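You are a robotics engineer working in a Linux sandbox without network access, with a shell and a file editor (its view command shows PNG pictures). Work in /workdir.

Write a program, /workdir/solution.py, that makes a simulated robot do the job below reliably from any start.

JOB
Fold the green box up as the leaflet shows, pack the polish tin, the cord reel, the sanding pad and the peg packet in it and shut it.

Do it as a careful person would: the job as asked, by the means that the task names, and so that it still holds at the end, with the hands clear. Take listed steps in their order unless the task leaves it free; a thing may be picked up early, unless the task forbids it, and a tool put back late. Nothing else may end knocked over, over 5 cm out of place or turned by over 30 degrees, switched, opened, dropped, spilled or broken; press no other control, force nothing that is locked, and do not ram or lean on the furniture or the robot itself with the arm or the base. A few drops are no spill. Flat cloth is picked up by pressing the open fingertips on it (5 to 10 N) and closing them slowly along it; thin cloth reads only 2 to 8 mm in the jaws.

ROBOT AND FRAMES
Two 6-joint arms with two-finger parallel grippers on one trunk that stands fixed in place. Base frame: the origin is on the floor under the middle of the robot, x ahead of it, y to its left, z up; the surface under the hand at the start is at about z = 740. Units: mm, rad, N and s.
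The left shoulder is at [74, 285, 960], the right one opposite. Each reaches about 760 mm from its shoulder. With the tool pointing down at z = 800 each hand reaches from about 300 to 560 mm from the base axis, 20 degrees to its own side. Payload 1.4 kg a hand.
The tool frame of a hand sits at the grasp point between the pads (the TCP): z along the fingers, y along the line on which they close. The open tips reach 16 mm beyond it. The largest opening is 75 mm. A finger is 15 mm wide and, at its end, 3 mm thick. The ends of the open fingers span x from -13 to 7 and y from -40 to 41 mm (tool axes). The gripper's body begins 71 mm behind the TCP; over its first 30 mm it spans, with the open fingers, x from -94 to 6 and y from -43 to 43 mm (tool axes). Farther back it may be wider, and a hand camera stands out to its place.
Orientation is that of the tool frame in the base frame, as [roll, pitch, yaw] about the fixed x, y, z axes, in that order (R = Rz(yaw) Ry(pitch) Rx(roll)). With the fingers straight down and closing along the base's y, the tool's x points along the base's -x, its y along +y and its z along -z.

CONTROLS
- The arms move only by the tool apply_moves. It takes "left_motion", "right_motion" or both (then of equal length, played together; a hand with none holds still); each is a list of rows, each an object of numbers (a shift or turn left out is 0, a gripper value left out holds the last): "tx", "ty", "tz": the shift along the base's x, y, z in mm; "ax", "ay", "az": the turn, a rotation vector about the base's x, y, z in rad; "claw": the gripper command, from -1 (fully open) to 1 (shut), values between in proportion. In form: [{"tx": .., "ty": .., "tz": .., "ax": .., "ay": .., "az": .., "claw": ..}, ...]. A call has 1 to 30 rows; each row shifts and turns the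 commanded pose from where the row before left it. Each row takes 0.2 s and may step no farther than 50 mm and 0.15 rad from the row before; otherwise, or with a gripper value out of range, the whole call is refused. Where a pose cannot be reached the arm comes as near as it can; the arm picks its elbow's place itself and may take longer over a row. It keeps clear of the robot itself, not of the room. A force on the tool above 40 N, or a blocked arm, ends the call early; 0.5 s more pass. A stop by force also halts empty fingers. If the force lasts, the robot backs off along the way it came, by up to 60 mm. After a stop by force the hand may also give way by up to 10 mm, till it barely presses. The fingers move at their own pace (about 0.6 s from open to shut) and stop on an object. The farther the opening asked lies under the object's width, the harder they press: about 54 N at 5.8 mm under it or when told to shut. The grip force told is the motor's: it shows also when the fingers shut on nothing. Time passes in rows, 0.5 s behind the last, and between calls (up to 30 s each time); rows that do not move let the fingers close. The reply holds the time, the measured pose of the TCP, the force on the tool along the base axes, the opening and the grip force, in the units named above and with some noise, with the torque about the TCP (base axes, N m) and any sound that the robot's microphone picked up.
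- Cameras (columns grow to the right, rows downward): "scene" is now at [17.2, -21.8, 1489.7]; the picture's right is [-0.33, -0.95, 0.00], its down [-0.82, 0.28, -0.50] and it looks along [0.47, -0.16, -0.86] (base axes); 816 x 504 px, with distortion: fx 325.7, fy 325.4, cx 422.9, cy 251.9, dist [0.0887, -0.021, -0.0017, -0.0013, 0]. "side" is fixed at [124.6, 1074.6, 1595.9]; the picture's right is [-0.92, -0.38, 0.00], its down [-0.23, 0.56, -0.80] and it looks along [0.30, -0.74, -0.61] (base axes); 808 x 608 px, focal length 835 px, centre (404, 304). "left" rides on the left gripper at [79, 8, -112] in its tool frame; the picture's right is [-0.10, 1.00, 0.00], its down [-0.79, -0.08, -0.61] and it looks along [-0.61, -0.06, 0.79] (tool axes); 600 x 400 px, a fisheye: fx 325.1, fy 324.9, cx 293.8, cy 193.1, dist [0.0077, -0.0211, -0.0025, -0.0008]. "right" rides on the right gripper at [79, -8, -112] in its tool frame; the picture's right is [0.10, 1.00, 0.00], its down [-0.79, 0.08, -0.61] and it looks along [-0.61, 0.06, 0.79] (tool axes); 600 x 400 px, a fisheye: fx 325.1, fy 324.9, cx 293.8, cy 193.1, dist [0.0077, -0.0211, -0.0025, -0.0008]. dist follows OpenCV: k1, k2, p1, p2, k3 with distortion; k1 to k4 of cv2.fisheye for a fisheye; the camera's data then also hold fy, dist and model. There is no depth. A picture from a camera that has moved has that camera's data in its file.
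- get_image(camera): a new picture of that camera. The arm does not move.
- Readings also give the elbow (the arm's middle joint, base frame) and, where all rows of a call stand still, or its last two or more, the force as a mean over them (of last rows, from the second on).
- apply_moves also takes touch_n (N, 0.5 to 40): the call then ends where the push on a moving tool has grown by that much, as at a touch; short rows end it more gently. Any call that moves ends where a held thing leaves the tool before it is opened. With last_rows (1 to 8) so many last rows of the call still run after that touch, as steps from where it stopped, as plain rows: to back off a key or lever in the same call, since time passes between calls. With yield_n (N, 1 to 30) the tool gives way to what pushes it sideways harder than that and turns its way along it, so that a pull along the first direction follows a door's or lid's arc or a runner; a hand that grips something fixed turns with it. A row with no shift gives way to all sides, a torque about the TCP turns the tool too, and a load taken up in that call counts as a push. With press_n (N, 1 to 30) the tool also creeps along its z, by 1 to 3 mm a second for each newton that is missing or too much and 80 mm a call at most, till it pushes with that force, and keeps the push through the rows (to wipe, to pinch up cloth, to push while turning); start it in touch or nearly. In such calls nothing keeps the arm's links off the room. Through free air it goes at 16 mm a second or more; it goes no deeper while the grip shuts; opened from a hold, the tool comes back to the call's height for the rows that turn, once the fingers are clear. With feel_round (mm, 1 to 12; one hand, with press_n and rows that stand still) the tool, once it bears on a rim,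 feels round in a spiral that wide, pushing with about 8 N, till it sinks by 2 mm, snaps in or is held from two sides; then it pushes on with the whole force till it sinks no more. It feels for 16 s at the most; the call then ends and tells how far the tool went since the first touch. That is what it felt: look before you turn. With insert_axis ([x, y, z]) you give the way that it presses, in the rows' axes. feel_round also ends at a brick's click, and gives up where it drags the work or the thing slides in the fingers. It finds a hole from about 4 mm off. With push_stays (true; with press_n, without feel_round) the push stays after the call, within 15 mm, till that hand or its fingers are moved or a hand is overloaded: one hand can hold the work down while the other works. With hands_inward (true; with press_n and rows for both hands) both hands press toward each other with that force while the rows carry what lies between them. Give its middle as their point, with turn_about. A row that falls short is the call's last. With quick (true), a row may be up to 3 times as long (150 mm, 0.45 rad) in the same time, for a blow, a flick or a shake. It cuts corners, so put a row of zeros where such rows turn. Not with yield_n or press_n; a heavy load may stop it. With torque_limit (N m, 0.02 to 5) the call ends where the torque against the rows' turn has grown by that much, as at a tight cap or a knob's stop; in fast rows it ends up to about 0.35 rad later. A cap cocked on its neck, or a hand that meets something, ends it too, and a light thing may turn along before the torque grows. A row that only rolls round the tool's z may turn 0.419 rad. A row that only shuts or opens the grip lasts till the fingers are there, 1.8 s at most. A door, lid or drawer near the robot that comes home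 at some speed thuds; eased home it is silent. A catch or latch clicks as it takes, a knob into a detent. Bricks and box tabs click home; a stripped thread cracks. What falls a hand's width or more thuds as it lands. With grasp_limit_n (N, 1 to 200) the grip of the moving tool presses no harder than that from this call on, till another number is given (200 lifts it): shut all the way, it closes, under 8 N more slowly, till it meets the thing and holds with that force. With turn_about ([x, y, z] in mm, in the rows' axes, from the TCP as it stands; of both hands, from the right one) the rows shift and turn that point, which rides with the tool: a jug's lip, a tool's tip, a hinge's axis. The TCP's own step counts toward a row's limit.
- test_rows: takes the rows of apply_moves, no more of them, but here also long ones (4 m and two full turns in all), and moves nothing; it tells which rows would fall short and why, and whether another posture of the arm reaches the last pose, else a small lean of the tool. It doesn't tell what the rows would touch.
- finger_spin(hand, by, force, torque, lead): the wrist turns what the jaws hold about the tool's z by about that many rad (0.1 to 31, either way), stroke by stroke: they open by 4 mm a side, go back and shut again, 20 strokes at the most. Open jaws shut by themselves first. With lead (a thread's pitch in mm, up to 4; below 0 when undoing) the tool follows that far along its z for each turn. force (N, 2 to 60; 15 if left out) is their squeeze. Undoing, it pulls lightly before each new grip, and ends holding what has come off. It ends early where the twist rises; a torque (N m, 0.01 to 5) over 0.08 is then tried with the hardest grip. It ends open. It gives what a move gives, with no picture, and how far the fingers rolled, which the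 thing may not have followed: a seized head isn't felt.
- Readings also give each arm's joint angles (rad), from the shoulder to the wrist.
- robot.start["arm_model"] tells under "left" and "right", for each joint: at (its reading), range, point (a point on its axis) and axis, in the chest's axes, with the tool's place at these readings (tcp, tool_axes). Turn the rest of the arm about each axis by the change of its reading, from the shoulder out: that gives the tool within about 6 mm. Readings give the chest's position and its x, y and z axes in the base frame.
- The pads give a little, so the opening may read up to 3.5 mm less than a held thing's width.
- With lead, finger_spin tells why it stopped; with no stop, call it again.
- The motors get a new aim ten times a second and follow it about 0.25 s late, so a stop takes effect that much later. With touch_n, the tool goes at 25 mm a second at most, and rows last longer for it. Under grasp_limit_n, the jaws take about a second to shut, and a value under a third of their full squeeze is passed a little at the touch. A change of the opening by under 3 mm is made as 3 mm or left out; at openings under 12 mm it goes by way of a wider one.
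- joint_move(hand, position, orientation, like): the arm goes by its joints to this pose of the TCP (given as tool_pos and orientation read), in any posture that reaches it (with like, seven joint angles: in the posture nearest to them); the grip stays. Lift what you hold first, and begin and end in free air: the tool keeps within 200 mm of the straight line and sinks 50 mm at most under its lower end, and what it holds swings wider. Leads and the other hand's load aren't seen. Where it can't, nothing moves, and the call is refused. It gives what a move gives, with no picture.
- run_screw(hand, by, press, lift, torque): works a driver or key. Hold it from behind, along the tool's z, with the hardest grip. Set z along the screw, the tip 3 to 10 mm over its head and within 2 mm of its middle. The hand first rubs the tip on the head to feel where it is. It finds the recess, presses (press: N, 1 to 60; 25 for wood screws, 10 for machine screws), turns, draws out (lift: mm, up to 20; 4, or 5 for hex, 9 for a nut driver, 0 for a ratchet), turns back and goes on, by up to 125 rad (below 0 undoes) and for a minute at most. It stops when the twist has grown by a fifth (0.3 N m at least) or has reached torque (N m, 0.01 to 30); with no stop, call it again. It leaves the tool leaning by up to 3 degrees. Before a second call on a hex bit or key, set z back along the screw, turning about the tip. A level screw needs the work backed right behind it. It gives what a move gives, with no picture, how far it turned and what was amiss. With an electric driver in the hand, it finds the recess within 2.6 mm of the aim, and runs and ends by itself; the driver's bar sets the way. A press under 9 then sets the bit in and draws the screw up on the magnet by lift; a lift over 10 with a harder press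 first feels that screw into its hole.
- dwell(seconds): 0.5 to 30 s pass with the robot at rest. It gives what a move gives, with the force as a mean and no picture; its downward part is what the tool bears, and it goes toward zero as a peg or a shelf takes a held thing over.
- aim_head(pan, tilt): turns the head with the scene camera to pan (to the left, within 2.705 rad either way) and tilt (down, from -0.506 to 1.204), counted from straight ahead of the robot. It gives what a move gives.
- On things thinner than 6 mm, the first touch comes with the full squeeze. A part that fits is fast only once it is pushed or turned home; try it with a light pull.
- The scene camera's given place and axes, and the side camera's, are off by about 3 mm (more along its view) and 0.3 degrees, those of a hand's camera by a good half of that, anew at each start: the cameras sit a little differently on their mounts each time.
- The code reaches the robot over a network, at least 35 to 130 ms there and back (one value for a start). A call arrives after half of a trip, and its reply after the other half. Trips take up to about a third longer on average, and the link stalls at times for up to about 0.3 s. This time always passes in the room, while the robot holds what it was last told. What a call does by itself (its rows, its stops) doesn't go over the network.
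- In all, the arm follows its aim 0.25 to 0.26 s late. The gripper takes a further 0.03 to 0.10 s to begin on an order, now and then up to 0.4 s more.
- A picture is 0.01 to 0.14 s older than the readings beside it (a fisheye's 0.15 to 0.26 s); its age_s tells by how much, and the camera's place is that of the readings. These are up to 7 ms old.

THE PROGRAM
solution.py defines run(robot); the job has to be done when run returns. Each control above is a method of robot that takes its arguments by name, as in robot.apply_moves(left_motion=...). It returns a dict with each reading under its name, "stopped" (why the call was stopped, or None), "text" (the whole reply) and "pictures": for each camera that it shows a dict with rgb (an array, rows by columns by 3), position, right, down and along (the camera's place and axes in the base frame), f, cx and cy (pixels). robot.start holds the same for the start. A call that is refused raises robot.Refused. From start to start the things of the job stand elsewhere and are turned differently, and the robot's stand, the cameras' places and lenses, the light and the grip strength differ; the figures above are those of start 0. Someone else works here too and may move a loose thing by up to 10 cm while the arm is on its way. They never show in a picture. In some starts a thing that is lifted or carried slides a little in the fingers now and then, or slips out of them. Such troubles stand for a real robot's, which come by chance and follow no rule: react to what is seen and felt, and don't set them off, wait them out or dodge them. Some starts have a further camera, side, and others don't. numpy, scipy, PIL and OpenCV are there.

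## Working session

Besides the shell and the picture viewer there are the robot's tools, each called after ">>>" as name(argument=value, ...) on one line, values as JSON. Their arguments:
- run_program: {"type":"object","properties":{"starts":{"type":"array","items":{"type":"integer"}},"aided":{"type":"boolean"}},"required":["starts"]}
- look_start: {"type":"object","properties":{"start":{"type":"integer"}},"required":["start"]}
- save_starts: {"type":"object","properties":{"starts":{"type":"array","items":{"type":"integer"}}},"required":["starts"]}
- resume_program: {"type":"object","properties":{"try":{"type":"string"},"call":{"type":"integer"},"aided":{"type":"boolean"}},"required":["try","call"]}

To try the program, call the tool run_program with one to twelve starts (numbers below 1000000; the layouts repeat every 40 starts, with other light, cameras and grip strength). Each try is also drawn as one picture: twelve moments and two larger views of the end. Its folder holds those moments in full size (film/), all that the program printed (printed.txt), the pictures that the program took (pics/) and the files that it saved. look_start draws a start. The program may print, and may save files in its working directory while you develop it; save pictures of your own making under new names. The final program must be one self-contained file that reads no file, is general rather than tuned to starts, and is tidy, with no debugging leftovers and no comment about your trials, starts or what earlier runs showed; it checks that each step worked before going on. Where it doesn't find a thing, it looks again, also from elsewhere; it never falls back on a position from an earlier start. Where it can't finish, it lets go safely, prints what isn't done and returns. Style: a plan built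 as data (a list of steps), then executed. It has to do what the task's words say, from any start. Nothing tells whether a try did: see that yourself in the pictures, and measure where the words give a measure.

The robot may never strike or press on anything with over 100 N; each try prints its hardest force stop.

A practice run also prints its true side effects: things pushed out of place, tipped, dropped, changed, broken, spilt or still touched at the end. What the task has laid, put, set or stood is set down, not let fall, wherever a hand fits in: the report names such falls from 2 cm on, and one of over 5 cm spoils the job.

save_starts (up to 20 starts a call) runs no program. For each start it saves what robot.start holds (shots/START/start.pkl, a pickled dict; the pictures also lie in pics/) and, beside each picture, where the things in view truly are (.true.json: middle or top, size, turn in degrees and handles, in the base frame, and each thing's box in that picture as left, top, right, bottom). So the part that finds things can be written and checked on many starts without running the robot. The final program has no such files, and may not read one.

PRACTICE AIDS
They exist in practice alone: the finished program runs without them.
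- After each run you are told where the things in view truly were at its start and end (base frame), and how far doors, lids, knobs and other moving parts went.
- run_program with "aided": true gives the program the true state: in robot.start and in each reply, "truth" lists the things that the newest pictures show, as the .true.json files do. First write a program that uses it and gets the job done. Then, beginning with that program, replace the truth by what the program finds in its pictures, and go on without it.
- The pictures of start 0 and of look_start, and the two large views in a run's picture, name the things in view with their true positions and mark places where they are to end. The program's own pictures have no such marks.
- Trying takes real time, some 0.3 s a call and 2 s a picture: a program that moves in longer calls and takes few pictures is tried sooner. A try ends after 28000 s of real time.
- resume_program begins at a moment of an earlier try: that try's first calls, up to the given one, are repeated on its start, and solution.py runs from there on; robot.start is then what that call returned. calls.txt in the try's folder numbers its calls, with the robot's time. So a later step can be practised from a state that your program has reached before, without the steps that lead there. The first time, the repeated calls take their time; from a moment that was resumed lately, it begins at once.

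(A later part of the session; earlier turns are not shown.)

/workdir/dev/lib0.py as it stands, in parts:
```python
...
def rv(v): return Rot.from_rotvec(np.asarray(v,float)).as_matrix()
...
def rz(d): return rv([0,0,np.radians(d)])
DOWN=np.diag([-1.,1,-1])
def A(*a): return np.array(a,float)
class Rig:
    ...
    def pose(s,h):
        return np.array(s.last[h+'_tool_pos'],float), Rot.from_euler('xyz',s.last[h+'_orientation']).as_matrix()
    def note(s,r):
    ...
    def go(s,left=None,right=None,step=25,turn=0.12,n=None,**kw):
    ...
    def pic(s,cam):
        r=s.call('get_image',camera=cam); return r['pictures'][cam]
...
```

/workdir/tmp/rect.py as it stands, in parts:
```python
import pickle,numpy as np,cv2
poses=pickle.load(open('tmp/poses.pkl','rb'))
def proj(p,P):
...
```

View /workdir/tmp/m.png

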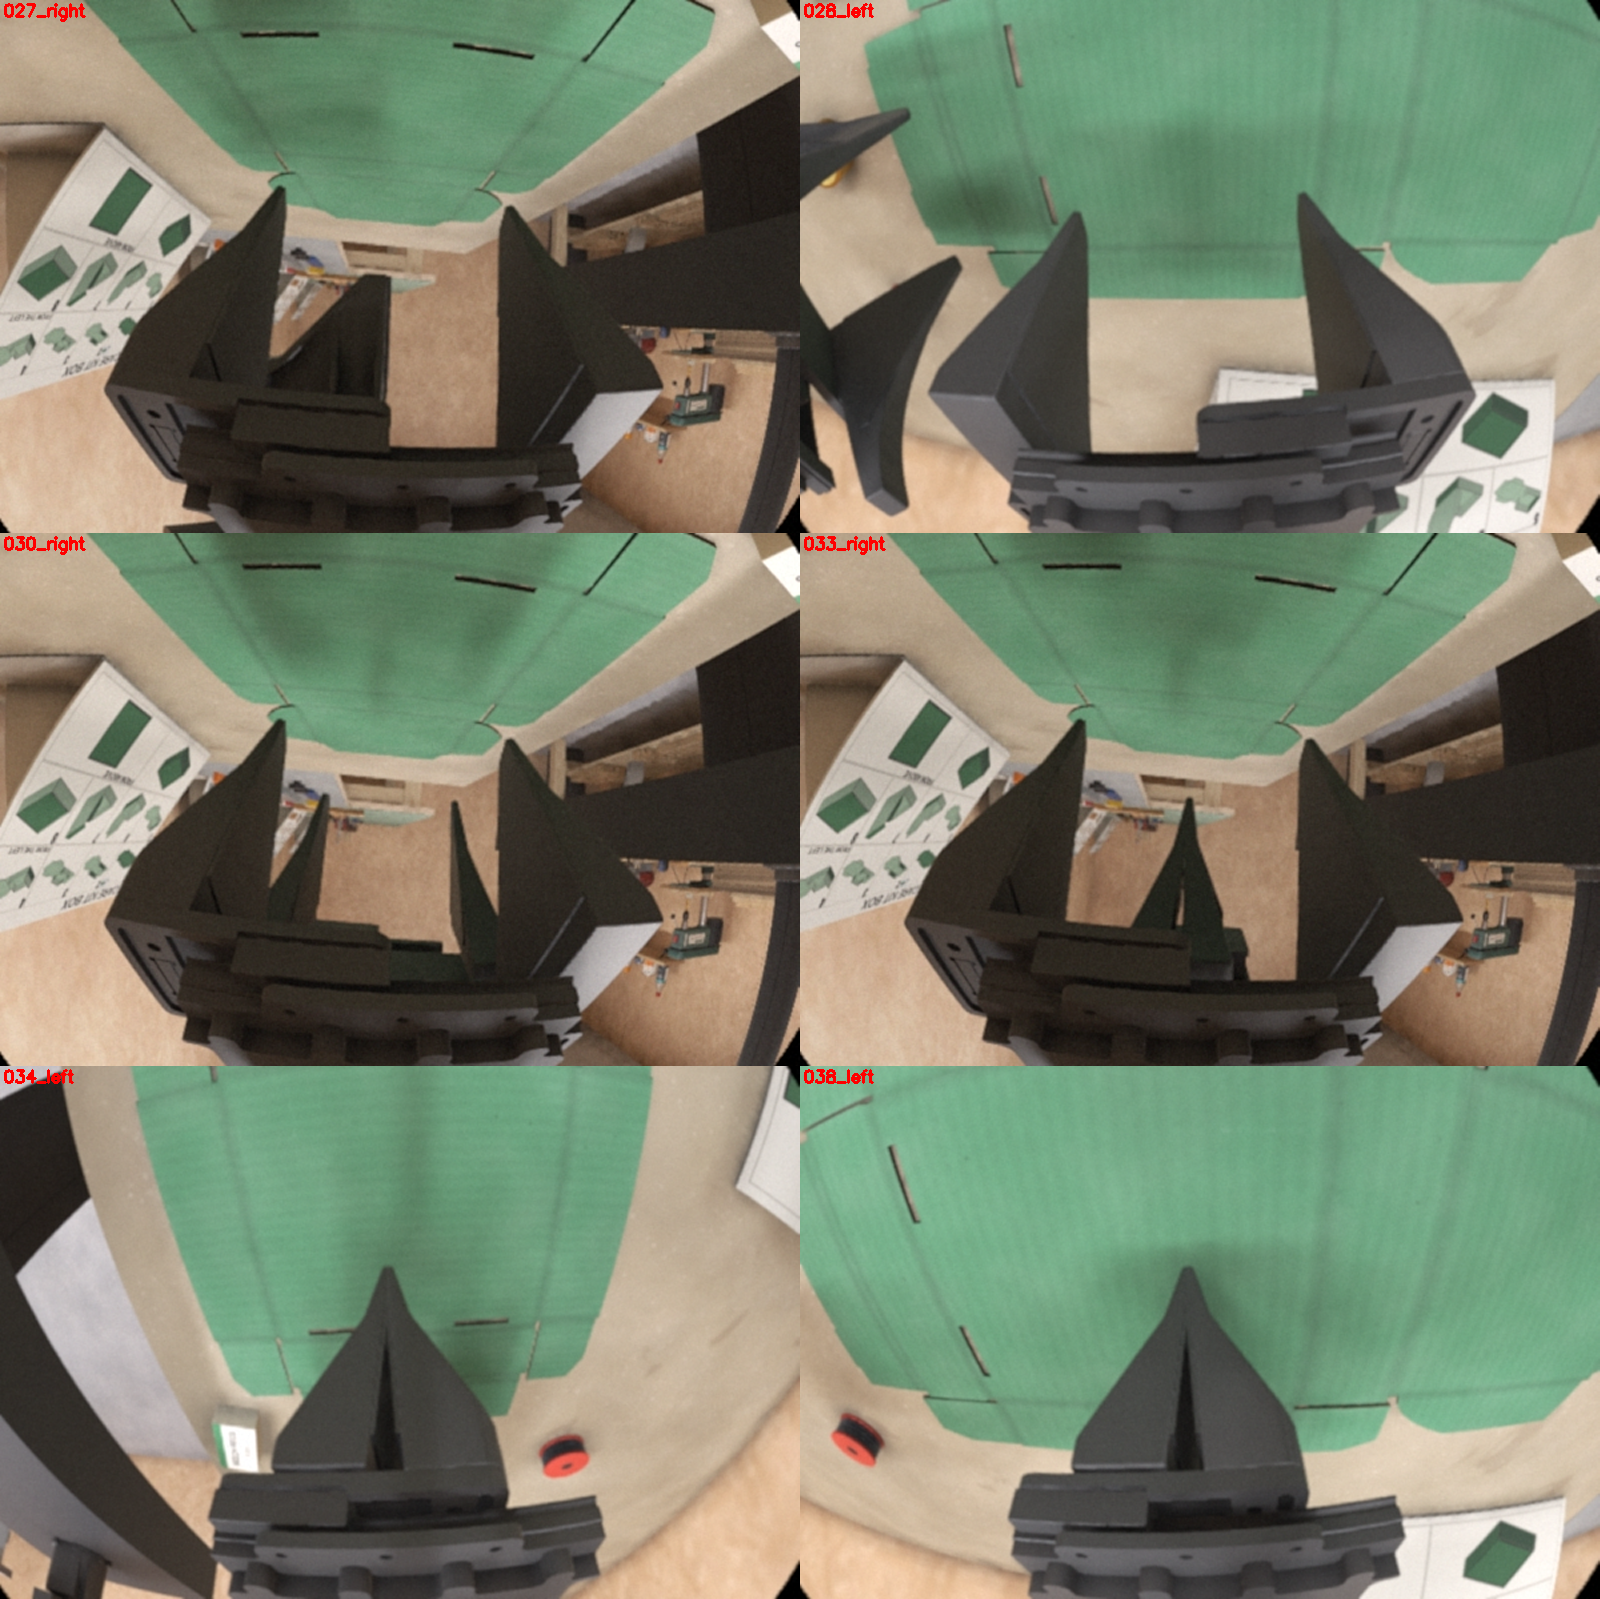

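```bash
cd /workdir; cat > dev/e2.py <<'E'
def run(robot):
    g=Rig(robot); rng=np.random.default_rng(1)
    b=g.truth['green box']; c=A(*b['centre']); pics=[]
    def shot(cam):
        p=g.pic(cam); pics.append(dict(cam=cam,pic=p,read={k:v for k,v in g.last.items() if k not in('pictures','text')}))
    park={'left':(A(250,400,950),DOWN),'right':(A(250,-400,950),DOWN)}
    g.go(left=park['left'],right=park['right'],step=40); shot('scene')
    for h,sg in (('left',1),('right',-1)):
        for i in range(18):
            yaw=-sg*rng.uniform(-30,110); tilt=rng.uniform(0,40); d=rng.uniform(-100,100)
            az=-sg*50+d
            R=rv(np.radians(tilt)*A(np.sin(np.radians(az)),-np.cos(np.radians(az)),0))@rz(yaw)@DOWN
            p=c+A(rng.uniform(-90,50),rng.uniform(-120,140),rng.uniform(55,150))
            g.go(**{h:(p,R,1)},step=40,turn=0.14); g.go(**{h:(None,None)},n=1)
            shot(h)
        g.go(**{h:park[h]},step=40)
    pickle.dump(dict(pics=pics,model=robot.start['arm_model'],start={k:v for k,v in robot.start.items() if k!='pictures'}),open('data.pkl','wb'))
E
cat dev/lib0.py dev/e2.py > solution.py; python3 - <<'E'
import cv2
im=cv2.imread('runs/003_start8/pics/028_left.png')
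a=cv2.resize(im[0:240,20:260],None,fx=3,fy=3,interpolation=cv2.INTER_CUBIC)
im=cv2.imread('runs/003_start8/pics/027_right.png')
b=cv2.resize(im[0:240,320:560],None,fx=3,fy=3,interpolation=cv2.INTER_CUBIC)
import numpy as np
cv2.imwrite('tmp/a.png',np.hstack([a,b]))
E
```

```text
(no output)
```

>>> run_program(starts=[8,48], aided=true)

```text
start 8: the program ran to its end; ended at 124 s after 112 calls; force stops 0; side effects: none; picture: runs/004_start8/film.png
truly, at the start (base frame, mm): green box middle [384.0, -27.0, 741.0], turned 3.0 degrees; polish tin middle [382.0, -286.0, 750.0], turned 178.0 degrees; green box inside top [384.0, -25.0, 743.0], turned 3.0 degrees; cord reel middle [547.0, -278.0, 751.0], turned 79.0 degrees; sanding pad middle [291.0, -368.0, 750.0], turned -25.0 degrees; peg packet middle [245.0, -227.0, 750.0], turned 78.0 degrees; green box left side middle [274.0, -32.0, 741.0], turned to 0.0 degrees (shut 90.0, open 0.0); green box left back ear middle [269.0, 78.0, 741.0], turned to 0.0 degrees (shut 90.0, open 0.0); green box left front ear middle [280.0, -145.0, 741.0], turned to -0.0 degrees (shut 90.0, open 0.0); green box back wall middle [379.0, 84.0, 741.0], turned to -0.0 degrees (shut 90.0, open 0.0); green box front wall middle [390.0, -138.0, 741.0], turned to -0.0 degrees (shut 90.0, open 0.0); green box wall top middle [391.0, -165.0, 741.0], turned to -0.0 degrees (shut 90.0, open 0.0); green box left lid wing middle [273.0, 187.0, 741.0], turned to 0.0 degrees (shut 90.0, open 0.0); green box inner wall middle [393.0, -192.0, 741.0], turned to 0.0 degrees (shut 90.0, open 0.0); green box right side middle [495.0, -21.0, 741.0], turned to 0.0 degrees (shut 90.0, open 0.0); green box lid middle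 [374.0, 189.0, 741.0], turned to 0.0 degrees (shut 90.0, open 0.0)
truly, at the end (base frame, mm): green box middle [384.0, -27.0, 741.0], turned 3.0 degrees; polish tin middle [382.0, -286.0, 750.0], turned 178.0 degrees; green box inside top [384.0, -25.0, 743.0], turned 3.0 degrees; cord reel middle [547.0, -278.0, 751.0], turned 79.0 degrees; sanding pad middle [291.0, -368.0, 750.0], turned -25.0 degrees; peg packet middle [245.0, -227.0, 750.0], turned 78.0 degrees; green box lid flap middle [369.0, 290.0, 741.0], turned to 0.0 degrees (shut 90.0, open 0.0); green box left lid wing middle [273.0, 187.0, 741.0], turned to 0.0 degrees (shut 90.0, open 0.0); green box lid middle [374.0, 189.0, 741.0], turned to 0.0 degrees (shut 90.0, open 0.0); green box inner wall middle [393.0, -192.0, 741.0], turned to 0.0 degrees (shut 90.0, open 0.0); green box left front ear middle [280.0, -145.0, 741.0], turned to -0.0 degrees (shut 90.0, open 0.0); green box wall top middle [391.0, -165.0, 741.0], turned to -0.0 degrees (shut 90.0, open 0.0); green box front wall middle [390.0, -138.0, 741.0], turned to -0.0 degrees (shut 90.0, open 0.0); green box right lid wing middle [474.0, 197.0, 741.0], turned to 0.0 degrees (shut 90.0, open 0.0); green work shorts middle [453.0, -714.0, 768.0], its own corners (two of the hem, then the upper outer ends) [[509.0, -660.0, 741.0], [490.0, -809.0, 741.0], [444.0, -748.0, 764.0], [387.0, -576.0, 742.0]], the middle of its top edge [456.0, -635.0, 766.0], 22% lying open; green box left back ear middle [269.0, 78.0, 741.0], turned to 0.0 degrees (shut 90.0, open 0.0)
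truly, parts that move: green box left side turns from 90 (shut) to 0 (open) degrees: 0 at the start, 0 to 0 on the way, 0 at the end; green box left back ear turns from 90 (shut) to 0 (open) degrees: 0 at the start, 0 to 0 on the way, 0 at the end; green box left front ear turns from 90 (shut) to 0 (open) degrees: -0 at the start, -0 to -0 on the way, -0 at the end; green box back wall turns from 90 (shut) to 0 (open) degrees: -0 at the start, -0 to -0 on the way, -0 at the end; green box front wall turns from 90 (shut) to 0 (open) degrees: -0 at the start, -0 to -0 on the way, -0 at the end; green box wall top turns from 90 (shut) to 0 (open) degrees: -0 at the start, -0 to -0 on the way, -0 at the end; green box left lid wing turns from 90 (shut) to 0 (open) degrees: 0 at the start, 0 to 0 on the way, 0 at the end; green box inner wall turns from 90 (shut) to 0 (open) degrees: 0 at the start, 0 to 0 on the way, 0 at the end

start 48: the program ran to its end; ended at 128 s after 112 calls; force stops 0; side effects: none; picture: runs/004_start48/film.png
truly, at the start (base frame, mm): green box middle [384.0, -27.0, 741.0], turned 3.0 degrees; polish tin middle [382.0, -287.0, 750.0], turned 178.0 degrees; green box inside top [384.0, -25.0, 743.0], turned 3.0 degrees; cord reel middle [547.0, -278.0, 751.0], turned 79.0 degrees; sanding pad middle [291.0, -368.0, 750.0], turned -25.0 degrees; peg packet middle [245.0, -227.0, 750.0], turned 78.0 degrees; green box left side middle [274.0, -33.0, 741.0], turned to 0.0 degrees (shut 90.0, open 0.0); green box left front ear middle [280.0, -145.0, 741.0], turned to -0.0 degrees (shut 90.0, open 0.0); green box left back ear middle [269.0, 78.0, 741.0], turned to 0.0 degrees (shut 90.0, open 0.0); green box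 front wall middle [390.0, -138.0, 741.0], turned to -0.0 degrees (shut 90.0, open 0.0); green box back wall middle [379.0, 84.0, 741.0], turned to -0.0 degrees (shut 90.0, open 0.0); green box wall top middle [391.0, -165.0, 741.0], turned to -0.0 degrees (shut 90.0, open 0.0); green box inner wall middle [393.0, -192.0, 741.0], turned to 0.0 degrees (shut 90.0, open 0.0); green box left lid wing middle [273.0, 187.0, 741.0], turned to 0.0 degrees (shut 90.0, open 0.0); green box right side middle [495.0, -22.0, 741.0], turned to 0.0 degrees (shut 90.0, open 0.0); green box right front ear middle [500.0, -134.0, 741.0], turned to -0.0 degrees (shut 90.0, open 0.0)
truly, at the end (base frame, mm): green box middle [384.0, -27.0, 741.0], turned 3.0 degrees; polish tin middle [382.0, -287.0, 750.0], turned 178.0 degrees; green box inside top [384.0, -25.0, 743.0], turned 3.0 degrees; cord reel middle [547.0, -278.0, 751.0], turned 79.0 degrees; sanding pad middle [291.0, -368.0, 750.0], turned -25.0 degrees; peg packet middle [245.0, -227.0, 750.0], turned 78.0 degrees; green box lid flap middle [369.0, 290.0, 741.0], turned to 0.0 degrees (shut 90.0, open 0.0); green box left lid wing middle [273.0, 187.0, 741.0], turned to 0.0 degrees (shut 90.0, open 0.0); green box lid middle [374.0, 189.0, 741.0], turned to 0.0 degrees (shut 90.0, open 0.0); green box inner wall middle [393.0, -192.0, 741.0], turned to 0.0 degrees (shut 90.0, open 0.0); green box left front ear middle [280.0, -145.0, 741.0], turned to -0.0 degrees (shut 90.0, open 0.0); green box wall top middle [391.0, -165.0, 741.0], turned to -0.0 degrees (shut 90.0, open 0.0); green box front wall middle [390.0, -138.0, 741.0], turned to -0.0 degrees (shut 90.0, open 0.0); green box right lid wing middle [474.0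, 197.0, 741.0], turned to 0.0 degrees (shut 90.0, open 0.0); green work shorts middle [452.0, -714.0, 768.0], its own corners (two of the hem, then the upper outer ends) [[509.0, -660.0, 741.0], [490.0, -809.0, 741.0], [444.0, -749.0, 764.0], [387.0, -576.0, 742.0]], the middle of its top edge [455.0, -635.0, 766.0], 22% lying open; green box left back ear middle [269.0, 78.0, 741.0], turned to 0.0 degrees (shut 90.0, open 0.0)
truly, parts that move: green box left side turns from 90 (shut) to 0 (open) degrees: 0 at the start, 0 to 0 on the way, 0 at the end; green box left front ear turns from 90 (shut) to 0 (open) degrees: -0 at the start, -0 to -0 on the way, -0 at the end; green box left back ear turns from 90 (shut) to 0 (open) degrees: 0 at the start, 0 to 0 on the way, 0 at the end; green box front wall turns from 90 (shut) to 0 (open) degrees: -0 at the start, -0 to -0 on the way, -0 at the end; green box back wall turns from 90 (shut) to 0 (open) degrees: -0 at the start, -0 to -0 on the way, -0 at the end; green box wall top turns from 90 (shut) to 0 (open) degrees: -0 at the start, -0 to -0 on the way, -0 at the end; green box inner wall turns from 90 (shut) to 0 (open) degrees: 0 at the start, 0 to 0 on the way, 0 at the end; green box left lid wing turns from 90 (shut) to 0 (open) degrees: 0 at the start, 0 to 0 on the way, 0 at the end
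```

View /workdir/tmp/a.png

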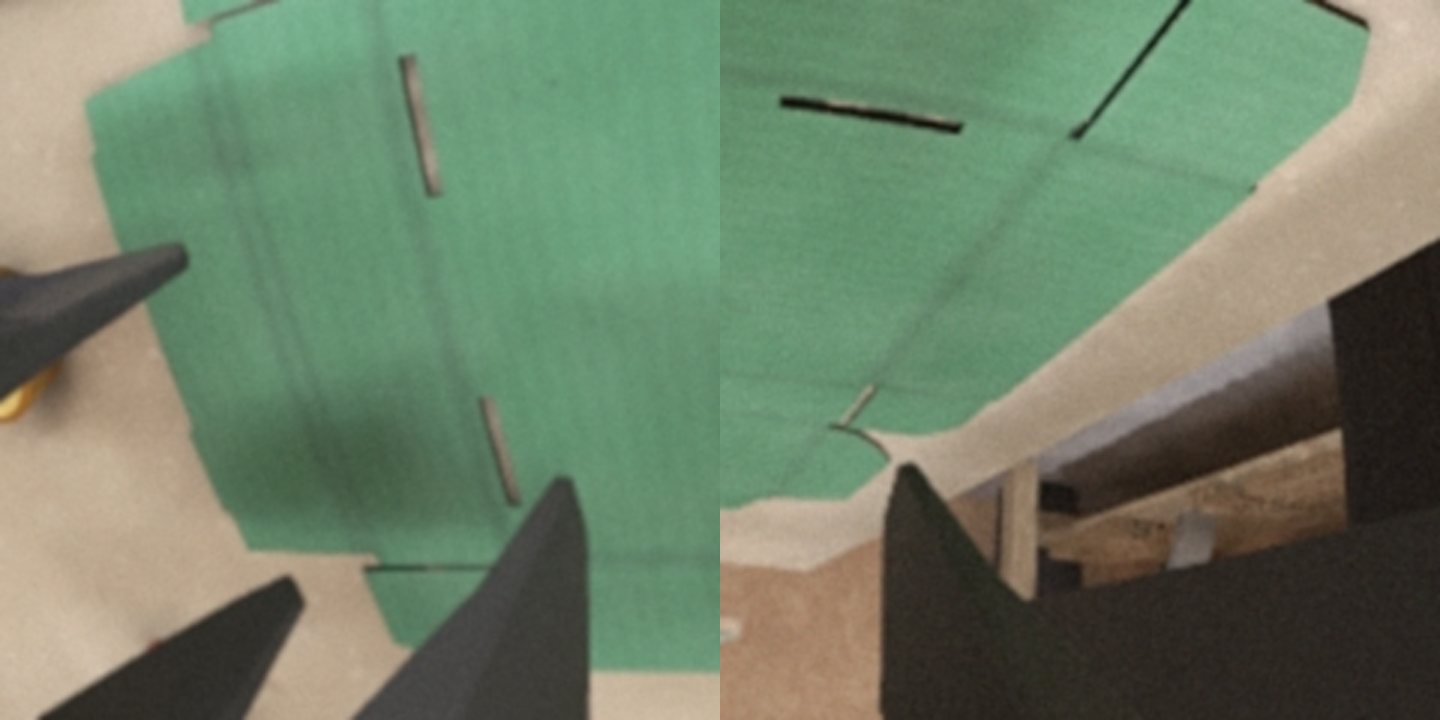

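```bash
cd /workdir; cat > dev/vis0.py <<'E'
import numpy as np, cv2, pickle
from scipy.spatial.transform import Rotation as Rot
from scipy.ndimage import map_coordinates
from scipy.optimize import least_squares
np.set_printoptions(precision=2, suppress=True, linewidth=200)
def rv(v): return Rot.from_rotvec(np.asarray(v,float)).as_matrix()
def logr(R): return Rot.from_matrix(R).as_rotvec()
def T_(R,p):
    T=np.eye(4); T[:3,:3]=R; T[:3,3]=p; return T
def camT(p):
    R=np.array([p['right'],p['down'],p['along']]).T; u,_,v=np.linalg.svd(R); return T_(u@v,p['position'])
def pix(p,q):
    d=np.asarray(p.get('dist',[0]*5)); fy=p.get('fy',p['f'])
    if p.get('model')=='fisheye':
        r=np.hypot(q[...,0],q[...,1])+1e-9; t=np.arctan2(r,q[...,2]); t2=t*t
        k=t*(1+t2*(d[0]+t2*(d[1]+t2*(d[2]+t2*d[3]))))/r; x,y=q[...,0]*k,q[...,1]*k; bad=t>1.2
    else:
        z=np.maximum(q[...,2],1e-3); a,b=q[...,0]/z,q[...,1]/z; r2=a*a+b*b; k=1+r2*(d[0]+r2*(d[1]+r2*d[4]))
        x=a*k+2*d[2]*a*b+d[3]*(r2+2*a*a); y=b*k+d[2]*(r2+2*b*b)+2*d[3]*a*b; bad=r2>2.6
    o=np.stack([p['f']*x+p['cx'],fy*y+p['cy']],-1); o[bad]=-1e4
    return o
def proj(p,T,P): return pix(p,(P-T[:3,3])@T[:3,:3])
def rectify(p,T,B,S=2.5,ur=(-150,150),vr=(-205,350),z=1.4):
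    V,U=np.meshgrid(np.arange(*vr,1/S),np.arange(*ur,1/S))
    P=np.stack([U,V,np.full_like(U,z)],-1)@B[:3,:3].T+B[:3,3]
    m=proj(p,T,P).astype(np.float32)
    return cv2.remap(p['rgb'],m[...,0],m[...,1],cv2.INTER_CUBIC),m
HALF=[(0,-188.3),(30,-188.3),(31,-191),(63,-191),(64,-188.3),(80.5,-188.3),(83.5,-141.4),(83.5,-134.6),(86.5,-134.6),(86.5,-86.5),(89.5,-83.3),(89.5,-143),(123,-143),(133,-124),(133,-83.3),(134.5,-83.3),(134.5,83.3),(133,83.3),(133,119),(122,138.3),(89.5,138.3),(89.5,83.3),(86.5,86.5),(86.5,134.5),(82,134.5),(82,140),(97,151),(122,183),(122,275),(82,290),(82,297.5),(77,297.5),(65,336.5),(0,336.5)]
def edge_samples(half=HALF,step=4,skip=()):
    P=[];N=[];I=[]
    for sg in (1,-1):
        for i in range(len(half)-1):
            a,b=np.array(half[i],float),np.array(half[i+1],float); L=np.linalg.norm(b-a)
            if L<10 or i in skip: continue
            t=(b-a)/L; n=np.array([t[1],-t[0]])
            for s in np.linspace(2.5,L-2.5,max(2,int(L/step))):
                q=a+t*s; P.append([sg*q[0],q[1],1.4]); N.append([sg*n[0],n[1],0]); I.append(i+(100 if sg<0 else 0))
    return np.array(P),np.array(N),np.array(I)
def search(p,T,P,N,rng):
    rgb=p['rgb'].astype(np.float32); g=rgb[...,1]-rgb[...,0]; s=rgb.sum(-1)
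    a=proj(p,T,P); t=proj(p,T,P+np.cross(N,[0,0,1.]))-a; n=np.stack([t[:,1],-t[:,0]],-1); n/=np.linalg.norm(n,axis=1,keepdims=True)+1e-9
    n*=np.sign(((proj(p,T,P+N)-a)*n).sum(1))[:,None]
    k=np.arange(-rng-4,rng+4.1,0.5); tt=np.stack([-n[:,1],n[:,0]],-1)
    def prof(im): return np.mean([map_coordinates(im,[(a[:,1]+o*tt[:,1])[:,None]+n[:,1:2]*k,(a[:,0]+o*tt[:,0])[:,None]+n[:,0:1]*k],order=1,cval=np.nan) for o in (-1,0,1)],0)
    G=prof(g); S=prof(s); c=G/(S+30)
    d=np.zeros(len(P)); ok=np.zeros(len(P),bool)
    for i in range(len(P)):
        ins=c[i,:-12]; out=c[i,12:]; so=np.max([S[i,12:],np.r_[S[i,16:],[0]*4]],0); kk=k[6:-6]
        sc=np.where((ins>0.08)&(out<0.03)&(so>0.7*S[i,:-12]),(c[i,4:-8]-c[i,8:-4])-0.001*np.abs(kk),-1); sc=np.nan_to_num(sc,nan=-1)
        j=np.argmax(sc)
        if sc[j]<=0: continue
        w=G[i,j:j+13]; hi,lo=w[:2].mean(),w[-2:].mean()
        if not hi-lo>10: continue
        d[i]=k[j]+0.5*(np.clip((w-lo)/(hi-lo),-.2,1.2).sum()-0.5); ok[i]=True
    return a+n*d[:,None],n,ok
def fitcam(p,T,P,N,ranges=(30,20,10,5,3)):
    T0=T.copy(); x=np.zeros(6)
    mk=lambda x:T_(rv(x[3:]/200)@T0[:3,:3],T0[:3,3]+x[:3])
    for r in ranges:
        q,n,ok=search(p,mk(x),P,N,r)
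        f=lambda x:np.r_[((proj(p,mk(x),P[ok])-q[ok])*n[ok]).sum(1),x/15]
        sol=least_squares(f,x,loss='cauchy',f_scale=max(0.5,r/5)); x=sol.x
    res=np.full(len(P),np.nan); res[ok]=sol.fun[:-6]
    return mk(x),res,np.linalg.inv(sol.jac.T@sol.jac)
E
cat > tmp/cal.py <<'E'
import sys; sys.path.insert(0,'dev')
from vis0 import *
poses=pickle.load(open('tmp/poses.pkl','rb'))
x,y,a=poses[8]; B=T_(rv([0,0,a]),[x,y,741.4])
P,N,I=edge_samples(skip=(8,10,20,22,25,26)); Pw=P@B[:3,:3].T+B[:3,3]; Nw=N@B[:3,:3].T
acc=0;wt=0; allres=[]
for run in ['004_start8','004_start48']:
    D=pickle.load(open(f'runs/{run}/data.pkl','rb'))
    for d in D['pics']:
        p=d['pic']; T0=camT(p); T,res,C=fitcam(p,T0,Pw,Nw); d['T']=T; d['C']=C; d['rms']=np.sqrt(np.nanmean(np.minimum(res**2,4))); allres.append(res)
        h=d['cam']
        if h=='scene': print('scene',T[:3,3]-T0[:3,3],np.degrees(logr(T[:3,:3]@T0[:3,:3].T))); continue
        H=T_(Rot.from_euler('xyz',d['read'][h+'_orientation']).as_matrix(),d['read'][h+'_tool_pos']); H2=T@np.linalg.inv(T0)@H
        if run.endswith('t8'): print(h[0],'dp',H2[:3,3]-H[:3,3],'drot',np.degrees(logr(H2[:3,:3]@H[:3,:3].T)),'tool',np.degrees(logr(H[:3,:3].T@H2[:3,:3])),'n',np.isfinite(res).sum(),'rms %.2f'%d['rms'],'sd',np.sqrt(np.diag(C))[:3]*.4)
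        if d['rms']<0.8:
            im,m=rectify(p,T,B,S=3); w=(np.abs(np.gradient(m[...,0],axis=0)*np.gradient(m[...,1],axis=1)-np.gradient(m[...,0],axis=1)*np.gradient(m[...,1],axis=0)).clip(0,1)**2*(im.sum(-1)>0)*(m[...,1]<150))[...,None]
            acc=acc+im*w; wt=wt+w
    pickle.dump(D,open(f'tmp/{run}.pkl','wb'))
allres=np.array(allres)
print({int(i):round(float(np.nanmedian(allres[:,I==i])),2) for i in np.unique(I)})
cv2.imwrite('tmp/avg.png',(acc/(wt+1e-9))[...,::-1].astype(np.uint8))
E
python3 tmp/cal.py
```

```text
scene [-2.26  4.72 -1.97] [-0.29 -0.46  0.01]Traceback (most recent call last):
  File "/workdir/tmp/cal.py", line 13, in <module>
    H=T_(Rot.from_euler('xyz',d['read'][h+'_orientation']).as_matrix(),d['read'][h+'_tool_pos']); H2=T@np.linalg.inv(T0)@H
                              ~~~~~~~~~^^^^^^^^^^^^^^^^^^
KeyError: 'left_orientation'
```

```bash
cd /workdir; python3 -c "
import pickle
D=pickle.load(open('runs/004_start8/data.pkl','rb'))
print({k:str(v)[:100] for k,v in D['pics'][1]['read'].items()}); print({k:v for k,v in D['pics'][1]['pic'].items() if k!='rgb'})
L=pickle.load(open('runs/003_start8/log.pkl','rb'))
print([l['text'] for l in L if 'left_tool_pos' not in l][0]); print(L[1].keys())
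"
```

```text
{'stopped': 'None', 'taken': '', 'truth': "[{'name': 'green box', 'centre': [384.0, -27.0, 741.0], 'size': [173.0, 173.0, 3.0], 'yaw': 3.0, 'ti"}
{'position': array([394.9,  65.4, 908.9]), 'right': array([ 0.6023,  0.5458, -0.5825]), 'down': array([ 0.7742, -0.2212,  0.593 ]), 'along': array([ 0.1949, -0.8081, -0.5558]), 'f': 325.1, 'cx': 293.8, 'cy': 193.1, 'fy': 324.9, 'dist': array([ 0.0077, -0.0211, -0.0025, -0.0008]), 'model': 'fisheye', 'age_s': 0.202}
taken
dict_keys(['stopped', 'text', 'time', 'left_tool_pos', 'left_orientation', 'left_wrist_force', 'left_ft_torque', 'left_opening', 'left_gripper_force', 'left_joint angles', 'left_elbow', 'right_tool_pos', 'right_orientation', 'right_wrist_force', 'right_ft_torque', 'right_opening', 'right_gripper_force', 'right_joint angles', 'right_elbow', "left joints allow a turn about the tool's z of", 'chest position', 'chest axes', 'head pan, tilt', 'truth'])
```

```bash
cd /workdir; cat >> dev/vis0.py <<'E'
class Arm:
    def __init__(s,m,chest=(0,0,960.)):
        k=[0,1,3,4,5,6]; s.k=k
        s.at=np.array(m['at'])[k]; s.rng=np.array(m['range'])[k]; s.pt=np.array(m['point'])[k]+chest; s.ax=np.array(m['axis'])[k]; s.ax/=np.linalg.norm(s.ax,axis=1)[:,None]
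        u,_,v=np.linalg.svd(np.array(m['tool_axes']).T); s.T0=T_(u@v,np.array(m['tcp'])+chest)
    def fk(s,q,full=False):
        T=np.eye(4); pts=[];axs=[];Ts=[]
        for i in range(6):
            pts.append(T[:3,:3]@s.pt[i]+T[:3,3]); axs.append(T[:3,:3]@s.ax[i])
            R=cv2.Rodrigues(s.ax[i]*(q[i]-s.at[i]))[0]; T=T@T_(R,s.pt[i]-R@s.pt[i]); Ts.append(T)
        T=T@s.T0
        return (T,np.array(pts),np.array(axs),Ts) if full else T
    def ik(s,T,q0=None):
        q=(s.at if q0 is None else q0).copy()
        for it in range(60):
            F,pts,axs,_=s.fk(q,True); e=np.r_[T[:3,3]-F[:3,3],200*cv2.Rodrigues(T[:3,:3]@F[:3,:3].T)[0].ravel()]
            if np.linalg.norm(e)<0.02: break
            J=np.vstack([np.cross(axs,F[:3,3]-pts).T,200*axs.T]); dq=np.linalg.solve(J.T@J+100*np.eye(6),J.T@e)
            q=np.clip(q+dq*min(1,0.4/np.abs(dq).max()),s.rng[:,0],s.rng[:,1])
        return q,np.linalg.norm(e)
def toolT(r,h): return T_(Rot.from_euler('xyz',r[h+'_orientation']).as_matrix(),r[h+'_tool_pos'])
E
python3 - <<'E'
import re
s=open('tmp/cal.py').read()
s=s.replace("H=T_(Rot.from_euler('xyz',d['read'][h+'_orientation']).as_matrix(),d['read'][h+'_tool_pos']);","st=pickle.load(open('shots/8/start.pkl','rb')); M=np.linalg.inv(toolT(st,h))@camT(st['pictures'][h]); H=T0@np.linalg.inv(M); d['H']=H; d['H2']=T@np.linalg.inv(M); d['q']=Arm(D['model'][h]).ik(H)[0];")
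open('tmp/cal.py','w').write(s)
E
python3 tmp/cal.py
```

```text
scene [-2.26  4.72 -1.97] [-0.29 -0.46  0.01]
l dp [-8.11  3.4  19.32] drot [ 0.07  2.28 -0.68] tool [ 1.39  1.82 -0.62] n 20 rms 0.87 sd [6.74 6.8  8.91]
l dp [-18.01   0.4   -6.79] drot [-3.36  0.1   4.94] tool [-0.62 -2.2  -5.52] n 170 rms 0.20 sd [0.42 0.23 0.58]
l dp [-5.57 -6.01  8.36] drot [-3.73  0.42  3.78] tool [ 3.14 -2.44 -3.54] n 122 rms 0.26 sd [0.68 0.9  0.47]
l dp [ -4.94 -11.5    1.36] drot [-4.68 -2.43  5.3 ] tool [ 3.76 -2.07 -6.13] n 252 rms 0.22 sd [0.2  0.26 0.15]
l dp [-11.28  -7.18   4.34] drot [-6.21  0.53  4.17] tool [-2.15 -3.72 -6.15] n 121 rms 0.23 sd [0.8  0.8  0.97]
l dp [-5.63 -9.26 -0.12] drot [-4.   -2.61  5.25] tool [ 0.87 -4.34 -5.55] n 186 rms 0.24 sd [0.66 0.7  0.25]
l dp [-3.53 -8.5   7.93] drot [-4.26 -1.68  4.72] tool [ 4.37 -1.29 -4.75] n 242 rms 0.23 sd [0.2  0.22 0.2 ]
l dp [ -7.54 -10.38  -1.5 ] drot [-4.84 -2.41  5.37] tool [ 0.73 -4.16 -6.34] n 166 rms 0.21 sd [0.46 0.57 0.26]
l dp [-5.77 -8.44  8.26] drot [-6.39 -1.31  3.77] tool [ 3.81 -1.15 -6.39] n 133 rms 0.20 sd [0.68 1.22 0.87]
l dp [-1.24 -6.9  -0.29] drot [-3.27 -3.77  5.44] tool [ 3.24 -3.24 -5.79] n 169 rms 0.25 sd [0.38 0.33 0.19]
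l dp [-1.39 -6.83 -0.93] drot [-3.31 -3.41  5.47] tool [ 2.81 -3.64 -5.59] n 168 rms 0.24 sd [0.42 0.35 0.18]
l dp [ -6.52 -10.     1.68] drot [-5.85 -1.99  4.39] tool [ 3.45 -1.31 -6.62] n 144 rms 0.24 sd [0.54 1.08 0.85]
l dp [-10.16  -8.91   3.02] drot [-5.51 -0.68  4.92] tool [-1.8  -3.88 -6.06] n 165 rms 0.22 sd [0.53 0.85 0.57]
l dp [-11.27 -10.13   5.55] drot [-6.73 -0.83  3.55] tool [-1.52 -3.71 -6.51] n 165 rms 0.28 sd [0.19 0.12 0.36]
l dp [ -9.8  -10.07  -1.7 ] drot [-4.39 -1.33  5.38] tool [-0.93 -4.1  -5.68] n 146 rms 0.26 sd [0.46 0.55 0.38]
l dp [-8.71 -9.4   0.38] drot [-4.43 -0.76  5.11] tool [ 0.52 -4.28 -5.27] n 137 rms 0.30 sd [0.41 0.76 0.45]
l dp [-2.57 -5.8   7.07] drot [-3.31 -1.64  4.56] tool [ 3.65 -2.42 -3.91] n 147 rms 0.34 sd [0.54 0.36 0.37]
l dp [-11.03  -8.32  -2.47] drot [-6.23 -1.92  4.88] tool [-1.36 -3.46 -7.24] n 137 rms 0.30 sd [0.98 0.54 1.03]
r dp [-3.91  3.79 -2.51] drot [0.75 0.24 0.27] tool [ 0.03 -0.82 -0.14] n 179 rms 0.17 sd [0.62 0.47 0.43]
r dp [-1.69  3.71 -4.03] drot [0.79 0.15 0.5 ] tool [-0.47 -0.71 -0.42] n 155 rms 0.21 sd [0.39 0.23 0.19]
r dp [-0.8   1.49  0.58] drot [ 1.09 -0.62  0.67] tool [-0.53 -0.91 -0.95] n 170 rms 0.24 sd [0.34 0.38 0.21]
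r dp [0.54 0.73 0.24] drot [1.01 0.12 0.08] tool [-0.95  0.37  0.07] n 162 rms 0.24 sd [0.47 0.61 0.55]
r dp [-1.31  4.17  0.74] drot [ 0.83 -0.15  0.81] tool [-0.1  -0.75 -0.9 ] n 180 rms 0.16 sd [0.39 0.27 0.18]
r dp [-0.87  1.83 -3.48] drot [1.04 0.27 0.2 ] tool [-0.65 -0.88  0.06] n 167 rms 0.29 sd [0.26 0.21 0.18]
r dp [ 0.5   0.38 -1.06] drot [0.71 0.15 0.78] tool [-0.88 -0.51 -0.3 ] n 160 rms 0.24 sd [0.43 0.31 0.18]
r dp [-2.16  4.79 -1.41] drot [0.9  0.24 0.72] tool [ 0.01 -1.1  -0.44] n 192 rms 0.28 sd [0.45 0.23 0.14]
r dp [-0.61  1.68 -0.23] drot [ 0.94 -0.12  0.45] tool [-1.03 -0.06 -0.18] n 162 rms 0.24 sd [0.71 0.82 0.47]
r dp [-1.12  2.2   0.94] drot [ 0.71 -0.26  0.82] tool [-0.52 -0.76 -0.63] n 206 rms 0.19 sd [0.33 0.35 0.26]
r dp [-1.75 -0.24 -1.19] drot [ 1.18 -0.99  0.53] tool [-1.07 -0.36 -1.17] n 140 rms 0.35 sd [0.32 0.27 0.19]
r dp [ 1.64  2.62 -5.12] drot [0.93 0.22 0.25] tool [-0.98 -0.12 -0.13] n 178 rms 0.19 sd [0.32 0.35 0.23]
r dp [-0.51  2.37 -1.79] drot [ 1.25 -0.17  0.34] tool [-0.28 -1.27 -0.18] n 210 rms 0.47 sd [0.46 0.15 0.15]
r dp [-0.05  5.14 -4.23] drot [0.96 0.17 0.31] tool [ 0.03 -0.89 -0.5 ] n 149 rms 0.20 sd [0.49 0.21 0.16]
r dp [-1.2   1.16 -2.53] drot [1.15 0.18 0.38] tool [-1.2  -0.21 -0.06] n 170 rms 0.26 sd [0.23 0.35 0.22]
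r dp [-1.27 -0.4  -1.66] drot [ 0.88 -0.47  0.52] tool [-0.97 -0.01 -0.57] n 179 rms 0.19 sd [0.34 0.57 0.24]
r dp [-0.69  1.28 -0.55] drot [ 0.65 -0.04  0.72] tool [-0.31 -0.63 -0.66] n 158 rms 0.22 sd [0.31 0.23 0.15]
r dp [-3.03 -0.27  2.14] drot [ 0.63 -0.95  0.77] tool [-1.01  0.13 -0.94] n 141 rms 0.24 sd [0.6  1.02 0.74]
scene [-6.73  3.43 -0.74] [-0.37 -0.45 -0.19]
{0: 0.2, 2: -0.1, 4: 0.14, 5: -0.18, 11: -0.28, 12: 0.14, 13: 0.21, 15: -0.09, 17: 0.25, 18: -0.04, 19: 0.01, 27: 0.05, 28: -0.06, 31: -0.1, 32: -0.08, 100: 0.2, 102: -0.02, 104: 0.2, 105: -0.23, 111: -0.22, 112: 0.14, 113: 0.28, 115: -0.09, 117: 0.34, 118: -0.03, 119: 0.08, 127: 0.04, 128: -0.12, 131: -0.11, 132: -0.02}
```

```bash
cd /workdir; cat > tmp/cal2.py <<'E'
import sys; sys.path.insert(0,'dev')
from vis0 import *
for run in ['004_start8','004_start48']:
  D=pickle.load(open(f'tmp/{run}.pkl','rb'))
  for h in ['left','right']:
    arm=Arm(D['model'][h]); ds=[d for d in D['pics'] if d['cam']==h and d['rms']<0.6 and np.sqrt(np.diag(d['C']))[:3].max()<4]
    dq=np.array([arm.ik(d['H2'],d['q'])[0]-d['q'] for d in ds])
    print(run,h,len(ds),'dq mean',np.degrees(dq.mean(0)),'sd',np.degrees(dq.std(0)))
    if run.endswith('t8') and h=='left' or run.endswith('48') and h=='right':
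      for d,e in zip(ds,dq):
        T,pts,axs,Ts=arm.fk(d['q'],True); com=T[:3,3]-T[:3,2]*120-T[:3,0]*30
        tau=np.einsum('ij,ij->i',np.cross(com-pts,[0,0,-1]),axs)
        print('   q',d['q'],'dq',np.degrees(e),'lever',tau.round(0))
E
python3 tmp/cal2.py
```

```text
004_start8 left 17 dq mean [ 0.88 -3.6   5.71 -6.12 -0.48  6.18] sd [0.52 1.09 2.34 1.41 0.36 0.52]
   q [ 0.9   0.21  2.16  0.49  1.64 -0.58] dq [ 1.69 -2.77  5.29 -4.62 -0.04  6.98] lever [  0. 291. 237.  22. -11.   3.]
   q [0.77 0.74 1.47 0.54 1.22 0.58] dq [ 0.31 -3.4   5.77 -6.57 -0.98  5.3 ] lever [  0. 444. 266.  33.  22.  -7.]
   q [0.83 0.56 1.44 1.04 1.72 0.87] dq [ 1.   -3.69  5.52 -5.98 -0.45  6.49] lever [  0. 391. 251.   3.   4.   0.]
   q [ 1.09  0.5   1.65  0.5   1.76 -0.75] dq [ 1.13 -2.74  4.05 -5.43 -0.16  6.34] lever [  0. 410. 284.  47. -16.   6.]
   q [ 0.69  0.77  1.13  1.16  1.62 -0.02] dq [ 0.56 -4.56  7.48 -7.26 -0.66  5.94] lever [  0. 431. 248.  -4.  -2.   1.]
   q [0.66 0.18 2.1  0.54 1.46 1.14] dq [ 1.14 -3.88  4.41 -5.21 -0.02  6.33] lever [  0. 304. 259.  33.  17.  -5.]
   q [ 0.86  0.74  1.25  1.07  1.76 -0.05] dq [ 0.81 -3.64  5.97 -6.41 -0.6   6.39] lever [  0. 421. 243.  -5.  -9.   3.]
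   q [0.88 0.66 1.43 0.6  1.92 1.  ] dq [ 0.67 -3.67  5.8  -6.03 -0.6   5.66] lever [  0. 450. 289.  46.  -4.  -3.]
   q [0.49 0.71 1.4  1.   1.64 0.58] dq [ 0.15 -4.36  7.12 -7.28 -0.71  5.67] lever [  0. 405. 233.  -8.   4.   1.]
   q [0.53 0.74 1.44 0.97 1.6  0.42] dq [ 0.03 -4.05  6.73 -7.19 -0.88  5.54] lever [  0. 401. 224. -12.   4.   0.]
   q [0.89 1.14 0.61 1.18 1.97 0.87] dq [ 0.67 -7.09 13.5  -9.97 -0.9   5.85] lever [  0. 507. 267.  15.  -8.   1.]
   q [ 0.97  0.21  2.    0.64  1.71 -0.68] dq [ 1.38 -2.9   3.02 -4.19 -0.35  6.81] lever [  0. 310. 255.  23. -14.   4.]
   q [ 0.96  0.27  2.38 -0.05  1.94 -0.61] dq [ 2.02 -2.54  2.69 -3.73  0.42  6.8 ] lever [  0. 287. 217.  49. -21.   8.]
   q [ 1.    0.79  1.34  0.99  1.63 -0.49] dq [ 0.95 -2.84  4.83 -6.05 -0.81  6.4 ] lever [  0. 418. 231.  -9.  -9.   1.]
   q [ 1.02  0.75  1.35  0.91  1.57 -0.12] dq [ 0.75 -3.27  5.47 -6.43 -0.7   6.05] lever [  0. 423. 243.   1.  -2.   0.]
   q [0.47 0.55 1.77 0.52 1.27 0.8 ] dq [ 0.33 -3.76  5.78 -6.66 -0.48  5.59] lever [  0. 382. 244.  24.  22.  -6.]
   q [ 1.04  0.64  1.75  0.59  2.   -0.57] dq [ 1.31 -2.08  3.59 -4.97 -0.23  6.98] lever [  0. 376. 218.   7. -26.   6.]
004_start8 right 18 dq mean [ 0.03 -0.28  0.83 -1.2  -0.77 -0.36] sd [0.24 0.31 0.58 0.53 0.16 0.25]
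004_start48 left 17 dq mean [ 1.28 -4.19  6.16 -6.23 -0.31  6.44] sd [0.53 0.92 2.22 1.35 0.36 0.51]
004_start48 right 18 dq mean [ 0.09 -1.25  2.06 -1.6  -0.68 -0.28] sd [0.18 0.69 1.66 1.05 0.25 0.28]
   q [ 0.91  0.27  1.99  0.77  1.7  -1.  ] dq [ 0.37 -0.96  1.29 -0.91 -0.69  0.2 ] lever [  0. 303. 233.   6. -17.   2.]
   q [ 0.89  0.82  1.22  1.02  1.61 -0.3 ] dq [ 0.23 -1.04  2.28 -1.97 -0.63 -0.17] lever [  0. 435. 243.  -3.  -6.   1.]
   q [ 0.58  0.5   1.87  0.48  1.06 -0.26] dq [-0.15 -1.45  2.11 -1.71 -0.76 -0.51] lever [  0. 362. 235.  21.  19.  -5.]
   q [0.64 0.43 1.81 0.78 1.64 0.89] dq [ 0.15 -0.74  0.6  -0.5  -0.64  0.16] lever [  0. 346. 236.   6.   8.  -1.]
   q [ 0.64  0.65  1.36  0.94  1.06 -1.17] dq [-0.16 -0.68  1.06 -0.74 -0.87 -0.84] lever [  0. 424. 265.  17.  11.  -0.]
   q [ 0.79  0.62  1.76  0.69  1.91 -0.39] dq [ 0.08 -1.    1.84 -1.61 -0.87 -0.12] lever [  0. 361. 207.  -5. -20.   5.]
   q [0.82 0.62 1.76 0.32 1.9  0.03] dq [ 0.04 -0.94  1.94 -1.78 -0.74 -0.58] lever [  0. 404. 251.  38. -13.   4.]
   q [ 0.64  0.39  1.87  0.63  1.7  -1.21] dq [-0.01 -0.92  1.07 -0.64 -1.19 -0.49] lever [  0. 352. 252.  24. -18.   4.]
   q [0.63 0.59 1.4  0.93 1.75 0.68] dq [ 0.33 -0.77  0.99 -0.84 -0.62  0.02] lever [  0. 410. 263.  15.   0.   0.]
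   q [ 0.73  0.2   2.02  0.45  1.47 -0.25] dq [ 0.15 -1.37  1.65 -1.17 -0.54 -0.38] lever [  0. 326. 273.  42.   1.   0.]
   q [0.56 0.65 1.75 0.46 0.94 0.67] dq [ 0.06 -1.45  2.41 -2.35 -0.4  -0.33] lever [  0. 388. 227.  18.  33.  -9.]
   q [0.93 1.31 0.32 1.49 1.75 0.6 ] dq [ 0.05 -3.88  8.56 -5.39 -0.53 -0.12] lever [  0. 494. 239.  -9.  -0.   2.]
   q [ 0.49  0.58  1.71  0.75  1.65 -0.73] dq [-0.15 -1.3   1.86 -1.5  -1.12 -0.45] lever [  0. 370. 225.   2. -13.   2.]
   q [ 0.81  1.11  0.61  1.52  1.35 -1.02] dq [-0.07 -1.16  2.61 -2.13 -0.8  -0.36] lever [  0. 468. 232. -19.  -2.  -3.]
   q [0.77 0.57 1.67 0.85 1.95 0.49] dq [ 0.31 -1.03  1.76 -1.55 -0.77 -0.02] lever [  0. 366. 223.  -6. -11.   4.]
   q [0.71 0.58 1.64 0.68 1.4  1.05] dq [ 0.38 -1.    1.52 -1.47 -0.09  0.04] lever [  0. 398. 254.  22.  19.  -4.]
   q [ 0.83  0.55  1.79  0.45  1.28 -0.62] dq [-0.16 -1.02  1.76 -1.31 -0.69 -0.67] lever [  0. 386. 247.  30.   5.  -0.]
   q [ 0.41  0.41  2.18 -0.14  1.08  1.01] dq [ 0.17 -1.67  1.86 -1.23 -0.35 -0.41] lever [  0. 348. 243.  64.  25. -10.]
```

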